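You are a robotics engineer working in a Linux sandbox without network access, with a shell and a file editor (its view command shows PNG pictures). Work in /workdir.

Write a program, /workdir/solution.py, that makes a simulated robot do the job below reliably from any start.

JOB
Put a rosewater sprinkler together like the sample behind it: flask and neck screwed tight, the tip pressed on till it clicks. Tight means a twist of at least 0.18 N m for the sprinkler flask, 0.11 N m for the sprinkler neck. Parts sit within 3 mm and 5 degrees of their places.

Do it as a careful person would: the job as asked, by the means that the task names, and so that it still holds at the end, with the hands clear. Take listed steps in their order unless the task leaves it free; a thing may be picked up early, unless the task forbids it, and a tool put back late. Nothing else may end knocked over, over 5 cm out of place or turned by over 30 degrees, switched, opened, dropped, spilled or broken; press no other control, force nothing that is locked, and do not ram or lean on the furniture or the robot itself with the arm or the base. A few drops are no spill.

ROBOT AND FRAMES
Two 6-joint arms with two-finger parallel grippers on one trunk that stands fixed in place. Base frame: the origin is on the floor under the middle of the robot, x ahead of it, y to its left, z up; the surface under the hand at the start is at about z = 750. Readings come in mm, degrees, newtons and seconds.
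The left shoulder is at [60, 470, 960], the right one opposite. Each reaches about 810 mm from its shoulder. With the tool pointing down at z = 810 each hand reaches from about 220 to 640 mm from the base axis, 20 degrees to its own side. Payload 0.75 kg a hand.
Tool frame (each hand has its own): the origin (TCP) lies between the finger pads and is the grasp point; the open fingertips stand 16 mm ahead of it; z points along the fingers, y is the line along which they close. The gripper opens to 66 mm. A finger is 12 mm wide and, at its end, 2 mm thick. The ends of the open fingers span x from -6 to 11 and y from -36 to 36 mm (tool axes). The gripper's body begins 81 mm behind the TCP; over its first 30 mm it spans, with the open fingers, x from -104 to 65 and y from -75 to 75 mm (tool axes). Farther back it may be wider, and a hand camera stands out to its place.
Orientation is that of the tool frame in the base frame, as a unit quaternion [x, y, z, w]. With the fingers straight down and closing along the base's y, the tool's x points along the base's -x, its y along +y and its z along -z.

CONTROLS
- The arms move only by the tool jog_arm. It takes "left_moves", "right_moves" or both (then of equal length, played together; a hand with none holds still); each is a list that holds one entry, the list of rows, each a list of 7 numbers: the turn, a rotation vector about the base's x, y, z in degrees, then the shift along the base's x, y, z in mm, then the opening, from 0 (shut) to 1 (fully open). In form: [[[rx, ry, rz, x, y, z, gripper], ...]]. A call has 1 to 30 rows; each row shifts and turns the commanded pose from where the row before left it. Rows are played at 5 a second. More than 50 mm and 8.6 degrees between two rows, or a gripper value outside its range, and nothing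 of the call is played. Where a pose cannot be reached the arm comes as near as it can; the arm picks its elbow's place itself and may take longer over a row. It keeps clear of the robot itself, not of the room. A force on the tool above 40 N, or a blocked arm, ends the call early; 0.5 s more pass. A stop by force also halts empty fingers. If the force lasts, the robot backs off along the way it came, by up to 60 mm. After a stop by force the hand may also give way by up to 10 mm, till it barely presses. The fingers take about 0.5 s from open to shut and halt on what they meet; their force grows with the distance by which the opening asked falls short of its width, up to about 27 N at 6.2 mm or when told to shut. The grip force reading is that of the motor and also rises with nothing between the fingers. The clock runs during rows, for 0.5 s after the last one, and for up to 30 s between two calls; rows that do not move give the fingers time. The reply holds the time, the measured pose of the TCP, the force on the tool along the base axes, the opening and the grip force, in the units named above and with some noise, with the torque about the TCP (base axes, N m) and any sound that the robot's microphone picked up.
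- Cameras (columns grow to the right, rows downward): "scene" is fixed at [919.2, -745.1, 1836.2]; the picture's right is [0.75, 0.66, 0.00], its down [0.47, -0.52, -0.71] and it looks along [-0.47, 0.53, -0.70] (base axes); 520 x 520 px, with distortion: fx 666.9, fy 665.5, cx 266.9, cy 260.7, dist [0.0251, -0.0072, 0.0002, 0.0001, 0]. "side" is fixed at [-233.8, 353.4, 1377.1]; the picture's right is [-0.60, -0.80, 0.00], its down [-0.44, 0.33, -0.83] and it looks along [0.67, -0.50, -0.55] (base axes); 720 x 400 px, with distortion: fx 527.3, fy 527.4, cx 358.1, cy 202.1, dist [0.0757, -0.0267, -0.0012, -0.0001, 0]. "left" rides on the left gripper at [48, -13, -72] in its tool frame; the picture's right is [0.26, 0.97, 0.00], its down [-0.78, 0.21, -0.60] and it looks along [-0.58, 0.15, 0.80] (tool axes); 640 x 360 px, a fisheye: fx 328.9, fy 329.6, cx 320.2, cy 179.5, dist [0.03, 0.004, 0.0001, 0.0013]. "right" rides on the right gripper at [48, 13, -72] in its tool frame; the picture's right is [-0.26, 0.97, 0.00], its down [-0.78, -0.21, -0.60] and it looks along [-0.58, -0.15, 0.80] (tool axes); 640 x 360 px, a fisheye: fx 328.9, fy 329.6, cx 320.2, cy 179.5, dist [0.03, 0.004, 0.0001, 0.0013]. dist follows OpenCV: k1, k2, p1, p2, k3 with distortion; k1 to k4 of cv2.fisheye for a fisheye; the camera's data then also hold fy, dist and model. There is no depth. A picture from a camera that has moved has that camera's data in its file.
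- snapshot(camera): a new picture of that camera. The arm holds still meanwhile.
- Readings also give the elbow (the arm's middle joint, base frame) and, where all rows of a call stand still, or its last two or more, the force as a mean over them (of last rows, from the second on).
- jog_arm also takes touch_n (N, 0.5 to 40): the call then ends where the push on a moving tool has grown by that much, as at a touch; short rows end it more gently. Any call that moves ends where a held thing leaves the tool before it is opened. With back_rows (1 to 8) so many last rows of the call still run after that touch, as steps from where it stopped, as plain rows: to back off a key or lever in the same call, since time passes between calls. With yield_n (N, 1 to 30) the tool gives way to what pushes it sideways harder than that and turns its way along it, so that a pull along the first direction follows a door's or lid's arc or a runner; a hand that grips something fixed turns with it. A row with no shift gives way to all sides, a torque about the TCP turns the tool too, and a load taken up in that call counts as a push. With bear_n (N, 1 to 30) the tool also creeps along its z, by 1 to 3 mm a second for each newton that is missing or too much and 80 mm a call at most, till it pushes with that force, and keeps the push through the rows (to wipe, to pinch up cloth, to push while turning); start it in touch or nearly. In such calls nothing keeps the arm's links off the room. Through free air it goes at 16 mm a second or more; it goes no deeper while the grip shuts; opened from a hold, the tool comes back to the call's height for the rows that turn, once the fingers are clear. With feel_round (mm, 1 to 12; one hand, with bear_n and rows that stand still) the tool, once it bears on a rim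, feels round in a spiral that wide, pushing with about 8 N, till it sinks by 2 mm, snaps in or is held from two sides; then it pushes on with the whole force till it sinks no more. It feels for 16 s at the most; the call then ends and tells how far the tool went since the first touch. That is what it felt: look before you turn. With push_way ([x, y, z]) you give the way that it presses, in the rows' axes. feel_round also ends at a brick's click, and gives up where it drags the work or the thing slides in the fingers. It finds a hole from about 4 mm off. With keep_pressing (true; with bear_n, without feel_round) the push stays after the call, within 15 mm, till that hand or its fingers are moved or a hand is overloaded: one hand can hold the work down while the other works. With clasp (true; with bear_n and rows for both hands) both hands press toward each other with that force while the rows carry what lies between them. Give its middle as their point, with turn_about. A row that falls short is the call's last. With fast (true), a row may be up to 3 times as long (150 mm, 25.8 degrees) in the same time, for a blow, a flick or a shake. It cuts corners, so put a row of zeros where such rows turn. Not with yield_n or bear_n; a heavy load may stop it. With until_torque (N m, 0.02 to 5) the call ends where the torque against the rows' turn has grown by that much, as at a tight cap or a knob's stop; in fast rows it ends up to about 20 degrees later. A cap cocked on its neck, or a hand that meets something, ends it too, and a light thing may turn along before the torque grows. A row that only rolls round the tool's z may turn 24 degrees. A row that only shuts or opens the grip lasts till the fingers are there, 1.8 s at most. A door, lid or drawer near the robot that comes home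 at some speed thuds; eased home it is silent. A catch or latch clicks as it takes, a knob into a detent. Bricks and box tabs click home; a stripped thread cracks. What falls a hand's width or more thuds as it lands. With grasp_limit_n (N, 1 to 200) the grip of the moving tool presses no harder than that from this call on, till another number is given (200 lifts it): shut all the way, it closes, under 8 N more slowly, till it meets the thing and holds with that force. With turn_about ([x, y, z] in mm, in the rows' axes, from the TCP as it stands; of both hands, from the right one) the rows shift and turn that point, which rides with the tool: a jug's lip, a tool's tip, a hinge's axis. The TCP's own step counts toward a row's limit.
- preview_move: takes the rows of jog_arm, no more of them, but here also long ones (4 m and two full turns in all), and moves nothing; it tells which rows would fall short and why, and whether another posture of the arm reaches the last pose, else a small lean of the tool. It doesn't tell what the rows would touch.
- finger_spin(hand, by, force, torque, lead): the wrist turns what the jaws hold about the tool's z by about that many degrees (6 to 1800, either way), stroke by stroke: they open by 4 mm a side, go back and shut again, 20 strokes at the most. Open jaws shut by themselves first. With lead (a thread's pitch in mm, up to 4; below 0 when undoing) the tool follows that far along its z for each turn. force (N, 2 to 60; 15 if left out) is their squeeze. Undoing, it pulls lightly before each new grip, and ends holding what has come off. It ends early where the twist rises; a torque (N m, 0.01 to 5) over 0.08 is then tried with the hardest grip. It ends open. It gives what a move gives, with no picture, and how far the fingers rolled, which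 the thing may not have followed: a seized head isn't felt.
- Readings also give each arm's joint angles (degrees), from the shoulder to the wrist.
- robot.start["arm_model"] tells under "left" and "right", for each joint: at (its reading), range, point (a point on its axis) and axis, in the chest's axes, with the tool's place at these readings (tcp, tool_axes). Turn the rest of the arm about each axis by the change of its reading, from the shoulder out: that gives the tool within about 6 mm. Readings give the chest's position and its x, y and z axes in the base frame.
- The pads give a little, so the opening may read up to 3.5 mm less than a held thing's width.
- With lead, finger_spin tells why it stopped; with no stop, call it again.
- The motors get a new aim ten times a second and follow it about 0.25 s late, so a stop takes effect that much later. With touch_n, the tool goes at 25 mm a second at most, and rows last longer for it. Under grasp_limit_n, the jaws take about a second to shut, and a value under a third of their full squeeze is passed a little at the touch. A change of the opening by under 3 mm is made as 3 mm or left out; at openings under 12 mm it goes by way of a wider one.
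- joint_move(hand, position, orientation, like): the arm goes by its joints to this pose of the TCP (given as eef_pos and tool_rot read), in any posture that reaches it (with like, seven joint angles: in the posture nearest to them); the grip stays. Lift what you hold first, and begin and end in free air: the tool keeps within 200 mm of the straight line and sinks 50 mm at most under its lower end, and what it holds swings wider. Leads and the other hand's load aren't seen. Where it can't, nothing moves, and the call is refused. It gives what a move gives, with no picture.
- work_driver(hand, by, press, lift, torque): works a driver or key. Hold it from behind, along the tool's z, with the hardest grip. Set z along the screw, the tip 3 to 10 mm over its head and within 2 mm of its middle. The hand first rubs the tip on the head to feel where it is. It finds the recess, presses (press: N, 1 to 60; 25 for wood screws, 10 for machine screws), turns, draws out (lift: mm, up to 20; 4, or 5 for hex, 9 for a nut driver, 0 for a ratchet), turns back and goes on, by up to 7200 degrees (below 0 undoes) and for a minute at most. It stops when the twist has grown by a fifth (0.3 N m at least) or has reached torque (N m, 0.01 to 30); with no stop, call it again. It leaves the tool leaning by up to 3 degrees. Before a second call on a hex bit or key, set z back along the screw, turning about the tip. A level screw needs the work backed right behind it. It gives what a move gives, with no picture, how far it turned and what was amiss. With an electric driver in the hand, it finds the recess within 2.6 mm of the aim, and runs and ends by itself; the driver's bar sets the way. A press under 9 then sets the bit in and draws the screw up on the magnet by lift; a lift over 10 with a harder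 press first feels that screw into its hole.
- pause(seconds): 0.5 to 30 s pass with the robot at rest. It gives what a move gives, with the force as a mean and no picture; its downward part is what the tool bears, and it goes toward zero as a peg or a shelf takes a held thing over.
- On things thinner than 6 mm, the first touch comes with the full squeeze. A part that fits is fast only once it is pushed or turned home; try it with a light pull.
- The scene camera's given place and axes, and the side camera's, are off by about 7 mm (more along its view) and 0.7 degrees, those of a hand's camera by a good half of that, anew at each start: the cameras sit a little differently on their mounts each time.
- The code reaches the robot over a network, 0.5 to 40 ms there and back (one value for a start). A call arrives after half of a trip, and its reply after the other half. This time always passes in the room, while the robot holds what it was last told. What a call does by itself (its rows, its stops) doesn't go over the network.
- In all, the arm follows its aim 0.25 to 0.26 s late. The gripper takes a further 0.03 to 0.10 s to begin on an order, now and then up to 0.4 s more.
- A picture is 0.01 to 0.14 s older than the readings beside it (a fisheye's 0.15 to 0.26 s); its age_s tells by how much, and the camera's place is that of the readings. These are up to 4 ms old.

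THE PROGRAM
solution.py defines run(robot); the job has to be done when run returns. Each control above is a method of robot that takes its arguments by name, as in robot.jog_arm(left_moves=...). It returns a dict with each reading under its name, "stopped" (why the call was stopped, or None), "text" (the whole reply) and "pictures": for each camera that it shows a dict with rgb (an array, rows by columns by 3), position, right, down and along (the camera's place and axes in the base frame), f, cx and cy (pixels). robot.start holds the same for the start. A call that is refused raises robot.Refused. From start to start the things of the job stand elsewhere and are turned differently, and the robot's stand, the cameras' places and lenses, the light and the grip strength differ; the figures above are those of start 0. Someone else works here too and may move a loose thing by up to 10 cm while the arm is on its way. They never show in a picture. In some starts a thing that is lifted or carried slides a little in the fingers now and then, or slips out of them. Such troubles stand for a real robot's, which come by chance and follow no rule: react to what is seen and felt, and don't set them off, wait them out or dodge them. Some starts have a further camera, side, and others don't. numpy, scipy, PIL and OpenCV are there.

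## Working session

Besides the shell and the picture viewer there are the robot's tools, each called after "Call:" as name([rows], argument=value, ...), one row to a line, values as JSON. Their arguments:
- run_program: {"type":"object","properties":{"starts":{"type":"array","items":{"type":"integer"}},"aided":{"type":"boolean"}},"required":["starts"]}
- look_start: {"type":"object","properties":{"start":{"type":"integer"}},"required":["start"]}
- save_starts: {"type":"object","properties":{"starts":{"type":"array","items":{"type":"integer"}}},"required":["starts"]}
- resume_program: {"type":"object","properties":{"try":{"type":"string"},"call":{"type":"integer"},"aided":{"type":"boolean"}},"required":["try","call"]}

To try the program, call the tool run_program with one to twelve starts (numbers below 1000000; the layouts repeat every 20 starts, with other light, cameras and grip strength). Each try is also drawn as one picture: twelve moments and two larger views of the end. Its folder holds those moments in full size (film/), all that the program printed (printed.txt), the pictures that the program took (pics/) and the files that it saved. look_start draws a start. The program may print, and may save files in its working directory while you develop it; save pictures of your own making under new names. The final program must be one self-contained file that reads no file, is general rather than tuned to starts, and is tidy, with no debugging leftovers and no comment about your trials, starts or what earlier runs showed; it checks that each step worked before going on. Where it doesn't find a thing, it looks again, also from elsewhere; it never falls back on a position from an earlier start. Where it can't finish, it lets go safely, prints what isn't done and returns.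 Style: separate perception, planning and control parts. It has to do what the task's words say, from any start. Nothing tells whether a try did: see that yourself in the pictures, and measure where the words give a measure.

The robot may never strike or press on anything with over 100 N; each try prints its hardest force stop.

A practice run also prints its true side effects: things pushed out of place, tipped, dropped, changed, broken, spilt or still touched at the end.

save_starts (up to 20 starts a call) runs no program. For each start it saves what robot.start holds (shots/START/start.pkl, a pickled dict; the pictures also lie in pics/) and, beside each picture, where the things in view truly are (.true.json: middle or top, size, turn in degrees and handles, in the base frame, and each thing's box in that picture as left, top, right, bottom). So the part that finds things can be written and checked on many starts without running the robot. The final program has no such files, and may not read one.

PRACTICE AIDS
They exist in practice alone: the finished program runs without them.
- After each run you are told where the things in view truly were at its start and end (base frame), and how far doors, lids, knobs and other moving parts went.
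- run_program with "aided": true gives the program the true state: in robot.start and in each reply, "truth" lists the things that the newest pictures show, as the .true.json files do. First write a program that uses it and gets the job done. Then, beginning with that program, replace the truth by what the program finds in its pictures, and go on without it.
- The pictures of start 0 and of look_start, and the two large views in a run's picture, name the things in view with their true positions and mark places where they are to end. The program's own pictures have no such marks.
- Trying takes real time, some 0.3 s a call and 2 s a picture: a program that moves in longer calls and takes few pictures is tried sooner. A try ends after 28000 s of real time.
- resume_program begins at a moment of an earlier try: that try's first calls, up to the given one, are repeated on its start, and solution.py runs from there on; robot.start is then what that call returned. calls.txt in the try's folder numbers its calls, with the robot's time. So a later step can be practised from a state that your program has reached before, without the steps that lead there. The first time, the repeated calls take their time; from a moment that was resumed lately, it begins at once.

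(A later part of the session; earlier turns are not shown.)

```bash
cd /workdir && ls && wc -l src/*.py *.py && cat mkdev.sh && cat src/a_geometry.py
```

```text
an1.py
an2.py
armfit.py
bundle.py
cam.py
col.py
dev2.py
dev3.py
devlib.py
devtruth.py
e1.py
e10.py
e11.py
e12.py
e13.py
e2.py
e3.py
e4.py
e5.py
e6.py
e7.py
e8.py
e9.py
fingerfit.py
fit004.pkl
fitset.py
fm_left.npy
fm_right.npy
jc.py
jl.py
kin.py
lg.py
mk.sh
mkdev.sh
off.py
ov.py
pics
prof.pkl
rect.py
runs
shapes.py
shots
solution.py
src
start0
t1.py
t2.py
t3.py
t4.py
t5.py
t6.py
t7.py
t8.py
tools.py
v
   358 src/a_geometry.py
   322 src/b_belief.py
    25 src/c_eyes.py
   288 src/d_planning.py
   308 src/e_control.py
    16 an1.py
    30 an2.py
    26 armfit.py
    85 bundle.py
    25 cam.py
    15 col.py
   124 dev2.py
    51 dev3.py
    32 devlib.py
    15 devtruth.py
    20 e1.py
    13 e10.py
    16 e11.py
    19 e12.py
    19 e13.py
    11 e2.py
    36 e3.py
    22 e4.py
    13 e5.py
    11 e6.py
    10 e7.py
    14 e8.py
    12 e9.py
    52 fingerfit.py
    17 fitset.py
    18 jc.py
    17 jl.py
    24 kin.py
     8 lg.py
   108 off.py
     2 ov.py
    14 rect.py
    62 shapes.py
  1386 solution.py
    23 t1.py
    10 t2.py
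    19 t3.py
     9 t4.py
     7 t5.py
    10 t6.py
    15 t7.py
    14 t8.py
    24 tools.py
  3775 total
./mk.sh src/a_geometry.py src/b_belief.py src/c_eyes.py src/d_planning.py src/e_control.py devtruth.py dev3.py ${1:-e11.py}
"""Puts a rosewater sprinkler together: foot, bead, flask, collar, neck, tip.

Lengths are in mm, angles in degrees, poses are 4 x 4 matrices in the base frame.
"""
from collections import namedtuple
from itertools import product

import cv2
import numpy as np
from scipy.spatial.transform import Rotation

HANDS = ("left", "right")
OTHER = {"left": "right", "right": "left"}
TABLE_Z = 750.0
OPENING = 66.0
UP = np.array([0.0, 0.0, 1.0])
DEG = np.pi / 180


# ======================================================================== geometry

def turn(vector):
    """Rotation matrix of a rotation vector in degrees."""
    return cv2.Rodrigues(np.asarray(vector, float) * DEG)[0]


def turn_vector(rotation):
    return Rotation.from_matrix(rotation).as_rotvec() / DEG


def pose(position=(0, 0, 0), rotation=np.eye(3)):
    result = np.eye(4)
    result[:3, :3], result[:3, 3] = rotation, position
    return result


def inverse(frame):
    return pose(-frame[:3, 3] @ frame[:3, :3], frame[:3, :3].T)


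def outward(frame, points):
    """Points given in a frame, in the axes that the frame itself is given in."""
    return np.asarray(points, float) @ frame[:3, :3].T + frame[:3, 3]


def inward(frame, points):
    return (np.asarray(points, float) - frame[:3, 3]) @ frame[:3, :3]


def shifted(frame, shift):
    return pose(frame[:3, 3] + shift, frame[:3, :3])


def difference(goal, frame):
    """The turn and the shift that take a frame to a goal."""
    return np.r_[turn_vector(goal[:3, :3] @ frame[:3, :3].T), goal[:3, 3] - frame[:3, 3]]


def unit(vectors):
    return vectors / (np.linalg.norm(vectors, axis=-1, keepdims=True) + 1e-12)


def angle_between(a, b):
    return np.arctan2(np.linalg.norm(np.cross(a, b)), np.dot(a, b)) / DEG


def rotation_onto(a, b):
    """The shortest rotation that takes direction a to direction b."""
    return turn(unit(np.cross(a, b)) * angle_between(a, b))


def bearing(vector):
    return np.arctan2(vector[1], vector[0]) / DEG


def ramp(values, low, high):
    return np.clip((values - low) / (high - low), 0, 1)


class Lens:
    """A pinhole camera with distortion, or a fisheye."""

    def __init__(self, data):
        self.focal = np.array([data["f"], data.get("fy", data["f"])], float)
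        self.centre = np.array([data["cx"], data["cy"]], float)
        self.k = np.array(data.get("dist", [0] * 5), float)
        self.fisheye = data.get("model") == "fisheye"
        self.size = np.array(data["rgb"].shape[1::-1])

    def project(self, points):
        k = self.k
        if self.fisheye:
            radius = np.hypot(points[..., 0], points[..., 1]) + 1e-12
            angle = np.arctan2(radius, points[..., 2])
            a2 = angle * angle
            scale = angle * (1 + a2 * (k[0] + a2 * (k[1] + a2 * (k[2] + a2 * k[3])))) / radius
            return points[..., :2] * scale[..., None] * self.focal + self.centre
        depth = np.maximum(points[..., 2], 1e-6)
        x, y = points[..., 0] / depth, points[..., 1] / depth
        r2 = np.minimum(x * x + y * y, 2.0)
        scale = 1 + r2 * (k[0] + r2 * (k[1] + r2 * k[4]))
        plane = np.stack([x * scale + 2 * k[2] * x * y + k[3] * (r2 + 2 * x * x),
                          y * scale + k[2] * (r2 + 2 * y * y) + 2 * k[3] * x * y], -1)
        return plane * self.focal + self.centre

    def covers(self, pixels, margin=5):
        return ((pixels > margin) & (pixels < self.size - 1 - margin)).all(-1)


class Chain:
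    """Kinematics of one arm. Twists are columns: the turn, then the shift of the origin."""
    MOVING = [0, 1, 3, 4, 5, 6]

    def __init__(self, start, hand):
        model = start["arm_model"][hand]
        chest = pose(start["chest position"], np.array(start["chest axes"], float).T)
        self.zero = np.array(model["at"], float)[self.MOVING]
        self.limits = np.array(model["range"], float)[self.MOVING]
        self.points = outward(chest, np.array(model["point"])[self.MOVING])
        self.axes = unit(np.array(model["axis"], float)[self.MOVING] @ chest[:3, :3].T)
        tool_axes = Rotation.from_matrix(np.array(model["tool_axes"], float).T).as_matrix()
        self.tool = chest @ pose(model["tcp"], tool_axes)
        self.shoulder = self.points[1]

    def links(self, joints):
        """How far each link has moved from the model's posture."""
        frames, frame = [], np.eye(4)
        for point, axis, angle in zip(self.points, self.axes, joints - self.zero):
            rotation = turn(axis * angle)
            frame = frame @ pose(point - rotation @ point, rotation)
            frames.append(frame)
        return np.array(frames)

    def forward(self, joints):
        return self.links(joints)[-1] @ self.tool

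    def forward_twists(self, joints):
        frames = self.links(joints)
        axes = np.einsum("nij,nj->ni", frames[:, :3, :3], self.axes) * DEG
        points = np.einsum("nij,nj->ni", frames[:, :3, :3], self.points) + frames[:, :3, 3]
        return frames[-1] @ self.tool, np.vstack([axes.T, np.cross(points, axes).T])

    def forward_rates(self, joints):
        """The tool's pose, and its turn and the shift of its point for a degree of each joint."""
        tool, twists = self.forward_twists(joints)
        return tool, np.vstack([twists[:3] / DEG, twists[3:] + np.cross(twists[:3].T, tool[:3, 3]).T])

    def solve(self, goal, seed):
        """Joint angles near the seed that give the pose, or None."""
        joints = np.array(seed, float)
        for _ in range(40):
            tool, rates = self.forward_rates(joints)
            error = difference(goal, tool)
            if np.abs(error).max() < 1e-3:
                return joints
            step = np.linalg.solve(rates.T @ rates + 1e-4 * np.eye(6), rates.T @ error)
            joints += step * min(1.0, 20 / np.abs(step).max())
        return None

    def refine(self, joints, read):
        """The joint angles that agree best with the rounded readings of both the joints and the tool's pose."""
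        tool, rates = self.forward_rates(joints)
        weights = np.array([0.5, 0.5, 0.5, 0.4, 0.4, 0.4])
        return joints + np.linalg.solve(np.eye(6) + rates.T * weights @ rates, rates.T * weights @ difference(read, tool))


# ======================================================================== shapes

FELT, WOOD, BRASS, COPPER, RUBBER = range(5)
LIMB, CREASE = 0, 1


class Edges:
    """Sampled edges: points, tangents, directions out of the material, kind, material, weight."""

    def __init__(self):
        self.pieces = []

    def add(self, points, tangents, normals, kind, material, weight=1.0):
        count = len(points)
        self.pieces.append((points, np.broadcast_to(tangents, (count, 3)), np.broadcast_to(normals, (count, 3)),
                            np.broadcast_to(kind, count), np.full(count, material), np.full(count, weight)))

    def arrays(self):
        return [np.concatenate(column) for column in zip(*self.pieces)]


class Lathe:
    """A solid of revolution; its profile (radius, height) runs from the bottom to the top."""

    def __init__(self, material, profile, bore=None):
        self.material, self.bore = material, bore
        self.profile = np.array(profile, float)
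        self.radius, self.height = self.profile.max(0)
        heights = np.linspace(0, self.height, int(self.height / 9) + 2)
        self.skin = np.vstack([self._circle(r, 12, 0)[0] * r + z * UP for z in heights for r in [self.radius_at(z)]])

    def radius_at(self, height):
        return float(np.interp(height, self.profile[:, 1], self.profile[:, 0]))

    def edges(self, eye, step):
        corners = np.vstack([[0, 0], self.profile, [0, self.height]])
        spans = np.diff(corners, axis=0)
        lengths = np.linalg.norm(spans, axis=1)
        faces = np.c_[spans[:, 1], -spans[:, 0]] / lengths[:, None]
        toward = np.arctan2(eye[1], eye[0])
        swing = faces[:, 0] * (np.hypot(eye[0], eye[1]) + 1e-6)
        level = faces[:, 1] * (eye[2] - corners[:-1, 1]) - faces[:, 0] * corners[:-1, 0]
        edges = Edges()
        for i in np.flatnonzero(np.abs(level) < np.abs(swing)):
            count = max(1, round(lengths[i] / step))
            along = corners[i] + ((np.arange(count) + 0.5) / count)[:, None] * spans[i]
            for side in (1, -1):
                angle = toward + side * np.arccos(-level[i] / swing[i])
                plane = np.array([[np.cos(angle), np.sin(angle), 0], UP])
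                edges.add(along @ plane, spans[i] @ plane / lengths[i], faces[i] @ plane, LIMB, self.material)
        for i in range(1, len(corners) - 1):
            bend = np.arctan2(spans[i - 1, 0] * spans[i, 1] - spans[i - 1, 1] * spans[i, 0], spans[i - 1] @ spans[i])
            if bend <= 0:
                continue
            radial, tangent = self._circle(corners[i, 0], step, toward)
            facing = radial[:, 0] * np.cos(toward) + radial[:, 1] * np.sin(toward)
            below, above = (swing[j] * facing + level[j] > 0 for j in (i - 1, i))
            crease = below & above
            keep = (below != above) | (crease & (bend > 1.0))
            normal = np.where(crease[:, None], [1.0, 0.0], faces[i - 1] + faces[i])
            edges.add((corners[i, 0] * radial + corners[i, 1] * UP)[keep], tangent[keep],
                      (normal[:, :1] * radial + normal[:, 1:] * UP)[keep], crease[keep].astype(int), self.material)
        if self.bore and eye[2] > self.height:
            radial, tangent = self._circle(self.bore, step, toward)
            edges.add(self.bore * radial + self.height * UP, tangent, -radial, CREASE, self.material)
        return edges.arrays()

    @staticmethod
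    def _circle(radius, step, start):
        count = max(8, int(2 * np.pi * radius / step))
        angles = start + (np.arange(count) + 0.5) / count * 2 * np.pi
        cos, sin, zero = np.cos(angles), np.sin(angles), np.zeros(count)
        return np.c_[cos, sin, zero], np.c_[-sin, cos, zero]

    def hides(self, eye, points, grow):
        """Which of the points lie behind this solid, grown by so much, as seen from the eye."""
        rays = eye - points
        reach = np.linalg.norm(rays, axis=1, keepdims=True)
        rays = rays / reach
        rising = np.diff(self.profile[:, 1]) > 0.05
        (r0, z0), (r1, z1) = self.profile[:-1][rising].T, self.profile[1:][rising].T
        dz = np.where(np.abs(rays[:, 2:]) < 1e-6, 1e-6, rays[:, 2:])
        enter, leave = (z0 + 0.02 - points[:, 2:]) / dz, (z1 - 0.02 - points[:, 2:]) / dz
        near, far = np.maximum(np.minimum(enter, leave), 0.6), np.minimum(np.maximum(enter, leave), reach)
        slope = (r1 - r0) / (z1 - z0)
        radius, growth = r0 + grow + slope * (points[:, 2:] - z0), slope * dz
        a = (rays[:, :2] ** 2).sum(1, keepdims=True) - growth ** 2
        b = (points[:, :2] * rays[:, :2]).sum(1, keepdims=True) - radius * growth
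        c = (points[:, :2] ** 2).sum(1, keepdims=True) - radius ** 2
        deepest = np.clip(-b / np.maximum(a, 1e-9), near, far)
        inside = np.min([a * t * t + 2 * b * t + c for t in (near, far, deepest)], axis=0) < 0
        return ((near < far) & inside).any(1)


class Board:
    """A wooden tray lined with felt; pegs maps each part to its place along the tray and its height."""
    height, rim, felt_z = 10.5, 5.64, 11.4

    def __init__(self, length, pegs):
        self.half, self.pegs = np.array([length / 2, 44.9]), pegs
        self.radius = np.linalg.norm(self.half)
        self.corners = np.array([[1, -1], [1, 1], [-1, 1], [-1, -1.0]]) * self.half
        self.skin = np.array([[along, 0, 29.0] for along, _ in pegs.values()])

    def edges(self, eye, step):
        corners = np.array([[1, -1], [1, 1], [-1, 1], [-1, -1], [1, -1.0]])
        edges = Edges()
        for a, b in zip(corners[:-1], corners[1:]):
            normal = (a + b) / 2
            facing = eye[:2] @ normal > self.half @ np.abs(normal)
            lines = [(self.half - self.rim, self.felt_z, LIMB, FELT, 1.0),
                     (self.half, self.height, CREASE if facing else LIMB, WOOD, 1.0)]
            if facing:
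                lines.append((self.half, 0.0, LIMB, WOOD, 0.3))
            for half, height, kind, material, weight in lines:
                count = max(3, int(np.linalg.norm((b - a) * half) / step / 2))
                along = (np.arange(count) + 0.5) / count * 0.94 + 0.03
                edges.add(np.c_[(a + along[:, None] * (b - a)) * half, np.full(count, height)],
                          np.r_[(b - a) / 2, 0], np.r_[normal, 0], kind, material, weight)
        return edges.arrays()

    def hides(self, eye, points, grow):
        rays = eye - points
        rays = np.where(np.abs(rays) < 1e-9, 1e-9, rays)
        low = (np.r_[0.3 - self.half, 0] - points) / rays
        high = (np.r_[self.half - 0.3, self.height - 0.3] - points) / rays
        return np.maximum(np.minimum(low, high).max(1), 0) < np.minimum(np.maximum(low, high).min(1), 1)


class Fingers:
    """The edges of both fingers that their hand's camera sees against the room."""
    CORNERS = np.array([[-1.14, 0.02, 15.38], [8.65, 0.56, 16.86], [-22.86, 6.09, -45.0], [15.82, 17.56, -20.0]])
    LINES = ((0, 1, 0.15, 0.85), (0, 2, 0.04, 1.0), (1, 3, 0.04, 1.0))
    SMALLEST_GAP = 33.0

    def __init__(self, gap):
        self.gap = gap

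    def edges(self, eye, step):
        edges = Edges()
        for side in (1, -1):
            corners = (self.CORNERS + [0, self.gap / 2, 0]) * [1, side, 1]
            for a, b, first, last in self.LINES:
                span = corners[b] - corners[a]
                along = np.linspace(first, last, max(2, int(np.linalg.norm(span) / step / 1.5)))
                normal = unit(np.cross(span, corners[a] - eye))
                normal *= np.sign(normal @ (corners[a] - corners.mean(0)))
                edges.add(corners[a] + along[:, None] * span, unit(span), normal, LIMB, RUBBER)
        return edges.arrays()

    def hides(self, eye, points):
        rays, hidden = unit(points - eye), np.zeros(len(points), bool)
        for side in (1, -1):
            corners = (self.CORNERS + [0, self.gap / 2, 0]) * [1, side, 1]
            behind = np.maximum(points[:, 1] * side, eye[1] * side) > self.gap / 2
            for a, b, _, _ in self.LINES:
                normal = unit(np.cross(corners[b] - corners[a], corners[a] - eye))
                behind &= rays @ normal * np.sign(normal @ (corners[a] - corners.mean(0))) < 0.012
            hidden |= behind
        return hidden


SHAPES = {
    "foot": Lathe(BRASS, [(35.5, 0), (36.6, 1.8), (36.6, 5), (35.4, 7.9), (25.6, 12.7), (15.9, 18.1), (11, 24.1),
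                          (9.5, 28.6), (8.9, 34.8), (12.1, 41.6), (12.1, 42.2), (3.8, 42.2), (3.8, 65.1), (3.1, 67)]),
    "bead": Lathe(COPPER, [(9.6, 0), (15, 5.6), (15.1, 6.9), (14.4, 9.6), (9.5, 14.1)], bore=4.7),
    "flask": Lathe(BRASS, [(10.8, 0), (10.8, 4.5), (17.7, 9.2), (25.1, 17.5), (27.1, 22), (29.1, 35.1), (27.7, 44.4),
                           (24.9, 52.5), (16.2, 62.8), (11.7, 67.3), (12.9, 72.5), (4.6, 72.5), (4.6, 90), (4.1, 92)]),
    "collar": Lathe(FELT, [(11.1, 0), (19.1, 3.3), (20.3, 5.7), (20.1, 7.9), (11.4, 11)], bore=5.7),
    "neck": Lathe(BRASS, [(11.2, 0), (12.1, 5.9), (10.8, 14.1), (7.8, 21.6), (7.4, 40.1), (5.9, 82.5), (8, 87),
                          (8, 90), (4, 90), (4, 97.6), (3.1, 99.1)]),
    "tip": Lathe(BRASS, [(8.1, 0), (8.1, 4.2), (13, 11.2), (14.1, 16.7), (12.9, 22.6), (7.9, 26.8), (3.3, 28)]),
    "small board": Board(170.0, {"collar": (-45, 20), "flask": (45, 12)}),
    "long board": Board(180.0, {"neck": (-60, 12), "bead": (0, 20), "tip": (60, 12)}),
}
BOARDS = ("small board", "long board")

# What a part goes onto; the height at which it is gripped and its width there; the height of its bottom
# over that of its base when merely put on and when home; the twist to reach (N m) if it is screwed.
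Part = namedtuple("Part", "base waist width loose home twist")
PARTS = {
    "foot": Part(None, 39.0, 24.2, 0.0, 0.0, None),
    "bead": Part("foot", 6.5, 30.2, 42.2, 42.2, None),
    "flask": Part("foot", 35.0, 58.2, 59.9, 56.3, 0.18),
    "collar": Part("flask", 6.5, 40.6, 72.5, 72.5, None),
    "neck": Part("flask", 33.0, 15.5, 87.1, 83.5, 0.11),
    "tip": Part("neck", 16.7, 28.2, 94.0, 90.0, None),
}


class Setback(Exception):
    """A step did not work out; it may be tried again after a new look at things."""
```

```bash
cd /workdir && cat src/b_belief.py src/c_eyes.py
```

```text
# ======================================================================== perception: pictures

class Picture:
    """A picture with its colours sorted into materials, and with the robot's own parts masked."""

    def __init__(self, camera, data, joints, gaps):
        self.camera, self.joints, self.gaps = camera, joints, gaps
        self.lens = Lens(data)
        self.given = given_pose(data)
        rgb = data["rgb"].astype(np.float32)
        lab = cv2.cvtColor(cv2.GaussianBlur(rgb / 255, (0, 0), 0.7), cv2.COLOR_RGB2Lab)
        self.colour = lab * np.float32([0.6, 1, 1])
        self.materials = self._materials(rgb)
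        self.masked = self._robot_mask(rgb)

    @staticmethod
    def _materials(rgb):
        smooth = np.log(cv2.GaussianBlur(rgb, (0, 0), 0.8) + 12)
        red, yellow = smooth[..., 0] - smooth[..., 1], smooth[..., 1] - smooth[..., 2]
        light = rgb.mean(2)
        grey = (light > 60) & (rgb.max(2) < 245) & (np.abs(red - 0.03) < 0.1) & (np.abs(yellow - 0.1) < 0.11)
        if grey.sum() < 100:
            grey = np.ones_like(grey)
        red, yellow, level = red - np.median(red[grey]), yellow - np.median(yellow[grey]), np.median(light[grey])
        glare = ramp(smooth[..., :2].mean(2), np.log(min(1.45 * level, 225) + 12), np.log(min(1.8 * level, 250) + 13))
        lit = ramp(light, 25, 45)
        felt = ramp(-red, 0.12, 0.3)
        wood = ramp(red, 0.04, 0.13) * ramp(yellow, 0.03, 0.1) * lit
        brass = np.maximum(ramp(yellow, 0.06, 0.18) * ramp(red, -0.35, -0.15) * ramp(red, 0.22, 0.12) * lit, glare)
        copper = np.maximum(ramp(red, 0.12, 0.3), 0.7 * glare)
        rubber = ramp(light, 0.7 * level, 0.4 * level) * (1 - felt)
        return np.dstack([felt, wood, brass, copper, rubber]).astype(np.float32)

    @staticmethod
    def _robot_mask(rgb):
        smooth = cv2.GaussianBlur(rgb, (0, 0), 1.5)
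        light = smooth.mean(2)
        dark = (light < 0.42 * np.percentile(light, 75)) & (smooth[..., 1] - smooth[..., 0] < 9)
        dark = cv2.morphologyEx(dark.astype(np.uint8), cv2.MORPH_OPEN, np.ones((5, 5)))
        _, labels, stats, _ = cv2.connectedComponentsWithStats(dark)
        large = stats[:, cv2.CC_STAT_AREA] > 1500
        large[0] = False
        return cv2.dilate(large[labels].astype(np.uint8), np.ones((9, 9))) > 0

    @staticmethod
    def sample(image, pixels):
        pixels = pixels.astype(np.float32)
        return cv2.remap(image, pixels[..., 0], pixels[..., 1], cv2.INTER_LINEAR, borderMode=cv2.BORDER_REPLICATE)

    def match(self, outline, spread):
        """For each outline point: how far along its normal the fitting edge lies, and how clear that edge is."""
        reach = np.ceil(3 * spread.max() + 2.5)
        steps = np.arange(-reach, reach + 0.1, 0.5)
        normals = outline["normal"]
        pixels = outline["pixel"][:, None] + steps[:, None] * normals[:, None]
        sideways = np.c_[normals[:, 1], -normals[:, 0]][:, None]
        colour = sum(self.sample(self.colour, pixels + k * sideways) for k in (-1, 0, 1)) / 3
        rows = np.arange(len(normals))
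        material = np.dstack([self.sample(self.materials[..., k], pixels) for k in range(5)])[rows, :, outline["material"]]
        slope = np.linalg.norm(colour[:, 2:] - colour[:, :-2], axis=2)[:, 2:-2]
        middle, steps = slope[:, 1:-1], steps[4:-4]
        crease = (outline["kind"] == CREASE)[:, None]
        gate = np.where(crease, 0.5 * (0.05 + material[:, :-8]), 0.05 + material[:, :-8] * (1 - 0.7 * material[:, 8:]))
        quality = ((middle >= slope[:, :-2]) & (middle > slope[:, 2:])) * middle / (middle + 5) * gate
        score = quality * np.exp(-steps ** 2 / (2 * spread[:, None] ** 2)) * (np.abs(steps) < 3 * spread[:, None])
        best = score.argmax(1)
        before, peak, after = (slope[rows, best + k] for k in range(3))
        fraction = 0.25 * (before - after) / np.minimum(before - 2 * peak + after, -1e-6)
        found = score[rows, best] > 0
        return (steps[best] + fraction) * found, quality[rows, best] * found


def given_pose(data):
    axes = Rotation.from_matrix(np.c_[data["right"], data["down"], data["along"]]).as_matrix()
    return pose(data["position"], axes)


def read_pose(reading, hand):
    return pose(reading[hand + "_eef_pos"], Rotation.from_quat(reading[hand + "_tool_rot"]).as_matrix())


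# ======================================================================== perception: where things are

class Body:
    """A thing with its nominal place in the frame of its parent: the room (None), a hand or another body."""

    def __init__(self, shape, parent, place):
        self.shape, self.parent, self.place = shape, parent, place


class Belief:
    """One Gaussian over the arms' joint errors, the cameras' mounts and the poses of all bodies.

    Each has a block of six numbers. Pictures update them all at once, by fitting outlines to edges.
    """
    JOINT_ERROR = np.array([1.5, 1.5, 1.5, 2.5, 2.5, 3.0])
    JOINT_DRIFT = np.array([0.06, 0.08, 0.08, 0.15, 0.15, 0.15])
    DRIFT_LENGTH = 15.0
    HAND_MOUNT = np.array([0.45, 0.45, 0.45, 2.5, 2.5, 5.0])
    FIXED_MOUNT = np.array([0.6, 0.6, 0.6, 6.0, 6.0, 12.0])
    EDGE_NOISE = 1.5
    SPREADS = (9.0, 6.0, 4.0, 2.8, 2.0, 1.4, 1.1)

    def __init__(self, start):
        self.mean, self.covariance = np.zeros(0), np.zeros((0, 0))
        self.blocks, self.priors, self.bodies = {}, {}, {}
        self.chains = {hand: Chain(start, hand) for hand in HANDS}
        self.mounts = {hand: inverse(read_pose(start, hand)) @ given_pose(start["pictures"][hand]) for hand in HANDS}
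        self.joints = {hand: self.chains[hand].zero for hand in HANDS}
        self.cameras = tuple(start["pictures"])
        for hand in HANDS:
            self._restart(("error", hand), self.JOINT_ERROR)
            self._restart(("drift", hand), self.JOINT_DRIFT)
        for camera in self.cameras:
            self._restart(("mount", camera), self.HAND_MOUNT if camera in HANDS else self.FIXED_MOUNT)

    # ---------------------------------------------------------------- bookkeeping

    def _restart(self, key, sigma):
        if key not in self.blocks:
            self.blocks[key] = slice(len(self.mean), len(self.mean) + 6)
            self.mean, self.covariance = np.pad(self.mean, (0, 6)), np.pad(self.covariance, (0, 6))
        block = self.blocks[key]
        self.priors[key] = np.square(sigma)
        self.mean[block] = self.covariance[block] = self.covariance[:, block] = 0
        self.covariance[block, block] = np.diag(self.priors[key])

    def put(self, name, shape, parent, place, sigma):
        """Starts a body anew at a place in its parent's frame; sigma is for its turn, then its shift."""
        self.bodies[name] = Body(shape, parent, place)
        self._restart(name, sigma)

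    def loosen(self, key, sigma):
        block = self.blocks[key]
        self.covariance[block, block] += np.diag(np.square(sigma))

    def forget_certainty(self):
        """Keeps the estimates but returns to the first uncertainty, so that pictures can be used once more."""
        self.covariance = np.diag(np.concatenate([self.priors[key] for key in self.blocks]))

    def hand_over(self, name, parent, sigma):
        """Ties a body, where it stands, to another parent, and adds to its uncertainty."""
        body, block = self.bodies[name], self.blocks[name]
        frame, twists = self.frame(name)
        parent_frame, parent_twists = self.frame(parent)
        change = np.eye(len(self.mean))
        change[block] = np.linalg.solve(self._own_twists(frame, frame), twists - parent_twists)
        self.covariance = change @ self.covariance @ change.T
        body.parent, body.place = parent, inverse(parent_frame) @ frame
        self.mean[block] = 0
        self.loosen(name, sigma)

    def follow(self, joints):
        """Takes the arms' new readings; what was learnt for one posture only fades as they leave it."""
        for hand in HANDS:
            keep = self._kept_drift(hand, joints[hand])
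            block = self.blocks["drift", hand]
            self.mean[block] *= keep
            self.covariance[block] *= keep
            self.covariance[:, block] *= keep
            self.loosen(("drift", hand), self.JOINT_DRIFT * np.sqrt(1 - keep ** 2))
            self.joints[hand] = joints[hand]

    def _kept_drift(self, hand, joints):
        way = np.linalg.norm((joints - self.joints[hand]) * [1, 1, 1, 1, 1, 0.1])
        return np.exp(-way / self.DRIFT_LENGTH)

    def carrier(self, name):
        """The hand that a body goes with, or None."""
        while name in self.bodies:
            name = self.bodies[name].parent
        return name

    def stack(self, name):
        """A body and all that sit on it."""
        return [name, *(upper for other, body in self.bodies.items() if body.parent == name for upper in self.stack(other))]

    def joint_error(self, hand, joints):
        """True less read joint angles, near these readings."""
        drift = self.mean[self.blocks["drift", hand]] * self._kept_drift(hand, joints)
        return self.mean[self.blocks["error", hand]] + drift

    # ---------------------------------------------------------------- frames

    @staticmethod
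    def _own_twists(frame, nominal):
        axes = frame[:3, :3] * DEG
        return np.block([[axes, np.zeros((3, 3))], [np.cross(frame[:3, 3], axes.T).T, nominal[:3, :3]]])

    def _displaced(self, key, nominal, twists):
        block = self.blocks[key]
        frame = nominal @ pose(self.mean[block][3:], turn(self.mean[block][:3]))
        twists = twists.copy()
        twists[:, block] += self._own_twists(frame, nominal)
        return frame, twists

    def frame(self, name):
        """The pose of a body or a tool, and how each number of the estimate moves it."""
        twists = np.zeros((6, len(self.mean)))
        if name is None:
            return np.eye(4), twists
        if name in HANDS:
            joints = self.joints[name]
            tool, by_joint = self.chains[name].forward_twists(joints + self.joint_error(name, joints))
            twists[:, self.blocks["error", name]] = twists[:, self.blocks["drift", name]] = by_joint
            return tool, twists
        body = self.bodies[name]
        parent, twists = self.frame(body.parent)
        return self._displaced(name, parent @ body.place, twists)

    def camera_frame(self, picture):
        if picture.camera not in HANDS:
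            return self._displaced(("mount", picture.camera), picture.given, self.frame(None)[1])
        tool, twists = self.frame(picture.camera)
        return self._displaced(("mount", picture.camera), tool @ self.mounts[picture.camera], twists)

    def pose(self, name):
        return self.frame(name)[0]

    def position(self, name):
        return self.pose(name)[:3, 3]

    def relative(self, name, other):
        return inverse(self.pose(other)) @ self.pose(name)

    def doubt(self, name, other, point):
        """Covariance of the gap between two frames at a point of the room."""
        twists = self.frame(name)[1] - self.frame(other)[1]
        rates = twists[3:] + np.cross(twists[:3].T, point).T
        return rates @ self.covariance @ rates.T

    # ---------------------------------------------------------------- fitting

    def outline(self, picture, names, spacing=3.5):
        """The visible edge points of these bodies, with the rate at which the estimate moves each across its edge."""
        camera, camera_twists = self.camera_frame(picture)
        lens, eye = picture.lens, camera[:3, 3]
        frames = {name: self.frame(name) for name in self.bodies}
        seen = [(name, self.bodies[name].shape, *frames[name]) for name in names]
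        fingers = None
        if picture.camera in HANDS:
            fingers, (tool, tool_twists) = Fingers(picture.gaps[picture.camera]), self.frame(picture.camera)
            if fingers.gap > Fingers.SMALLEST_GAP:
                seen.append(("fingers", fingers, tool, tool_twists))
        pieces = []
        for name, shape, frame, twists in seen:
            step = spacing * np.linalg.norm(eye - frame[:3, 3]) / lens.focal[0]
            points, tangents, normals, kind, material, weight = shape.edges(inward(frame, eye), step)
            points = outward(frame, points)
            local = inward(camera, points)
            pixels = lens.project(local)
            keep = (local[:, 2] > 5) & lens.covers(pixels)
            if name != "fingers":
                keep[keep] = ~picture.masked[pixels[keep, 1].astype(int), pixels[keep, 0].astype(int)]
                if fingers:
                    keep &= ~fingers.hides(inward(tool, eye), inward(tool, points))
            for other, body in self.bodies.items():
                keep[keep] = ~self._hidden(body.shape, frames[other][0], eye, points[keep], -0.25 if other == name else 1.0)
            rates = np.stack([(lens.project(local[keep] + 1e-2 * axis) - pixels[keep]) / 1e-2 for axis in camera[:3, :3]], -1)
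            along = unit(np.einsum("nij,nj->ni", rates, tangents[keep] @ frame[:3, :3].T))
            across = np.c_[-along[:, 1], along[:, 0]]
            gradient = np.einsum("ni,nij->nj", across, rates)
            side = np.where((gradient * (normals[keep] @ frame[:3, :3].T)).sum(1, keepdims=True) < 0, -1.0, 1.0)
            gradient *= side
            pieces.append(dict(name=np.full(keep.sum(), name), pixel=pixels[keep], normal=across * side, kind=kind[keep],
                               material=material[keep], weight=weight[keep],
                               rate=np.c_[np.cross(points[keep], gradient), gradient] @ (twists - camera_twists)))
        return {key: np.concatenate([piece[key] for piece in pieces]) for key in pieces[0]} if pieces else None

    @staticmethod
    def _hidden(shape, frame, eye, points, grow):
        middle = outward(frame, [0, 0, shape.height / 2]) - eye
        size = np.hypot(shape.radius, shape.height / 2) + 2
        near = np.linalg.norm(np.cross(unit(points - eye), middle), axis=1) < size
        if near.any():
            near[near] = shape.hides(inward(frame, eye), inward(frame, points[near]), grow)
        return near

    def observe(self, picture, names, pins=()):
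        """Fits these bodies to the picture. Returns, for each, how well it fits (0 to 1) and its count of edge points.

        Pins (body, point on it, pixel) tell roughly where a body shows; they only start the fit.
        """
        prior, information = self.mean.copy(), np.linalg.inv(self.covariance)
        for _ in range(3 if pins else 0):
            rates, misses = self._pinned(picture, pins)
            self.mean += np.linalg.solve(information + rates.T @ rates / 4, rates.T @ misses / 4 + information @ (prior - self.mean))
        for widest in self.SPREADS:
            outline = self.outline(picture, names)
            if outline is None or len(outline["name"]) < 3:
                self.mean = prior
                return {name: (0.0, 0) for name in names}
            rates = outline["rate"]
            spread = np.clip(2 * np.sqrt(((rates @ self.covariance) * rates).sum(1)), self.SPREADS[-1], widest)
            misses, quality = picture.match(outline, spread)
            step = np.zeros_like(prior)
            for _ in range(5):
                left = misses - rates @ step
                weight = quality * outline["weight"] / (1 + (left / (0.6 * spread)) ** 2) / self.EDGE_NOISE ** 2
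                total = information + rates.T @ (rates * weight[:, None])
                step = np.linalg.solve(total, rates.T @ (weight * misses) + information @ (prior - self.mean))
            self.mean += step
        self.covariance = np.linalg.inv((total + total.T) / 2)
        agreement = quality * (np.abs(misses - rates @ step) < 1.2)
        limb = outline["kind"] == LIMB
        return {name: (float(agreement[mine].mean()) if mine.any() else 0.0, int(mine.sum()))
                for name in (*names, "fingers") for mine in [limb & (outline["name"] == name)]}

    def _pinned(self, picture, pins):
        camera, camera_twists = self.camera_frame(picture)
        rates, misses = [], []
        for name, point, pixel in pins:
            frame, twists = self.frame(name)
            point = outward(frame, point)
            local = inward(camera, point)
            shown = picture.lens.project(local)
            gradient = (picture.lens.project(local + 1e-2 * camera[:3, :3]) - shown).T / 1e-2
            rates.append(np.c_[np.cross(point, gradient), gradient] @ (twists - camera_twists))
            misses.append(pixel - shown)
        return np.vstack(rates), np.concatenate(misses)


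class Eyes:
    """Keeps the belief up to date with the robot's readings and pictures."""

    def __init__(self, robot):
        self.robot, self.belief = robot, Belief(robot.start)
        self.note(robot.start)

    def note(self, reply):
        self.reading = reply
        self.belief.follow({hand: chain.refine(np.array(reply[hand + "_joint angles"])[Chain.MOVING], read_pose(reply, hand))
                            for hand, chain in self.belief.chains.items()})

    def picture(self, camera):
        belief = self.belief
        data = self.robot.snapshot(camera=camera)["pictures"][camera]
        joints = dict(belief.joints)
        if camera in HANDS:
            joints[camera] = belief.chains[camera].refine(joints[camera], given_pose(data) @ inverse(belief.mounts[camera]))
            belief.follow(joints)
        return Picture(camera, data, joints, {hand: self.reading[hand + "_finger_gap"] for hand in HANDS})

    def look(self, camera):
        return self.belief.observe(self.picture(camera), list(self.belief.bodies))
```

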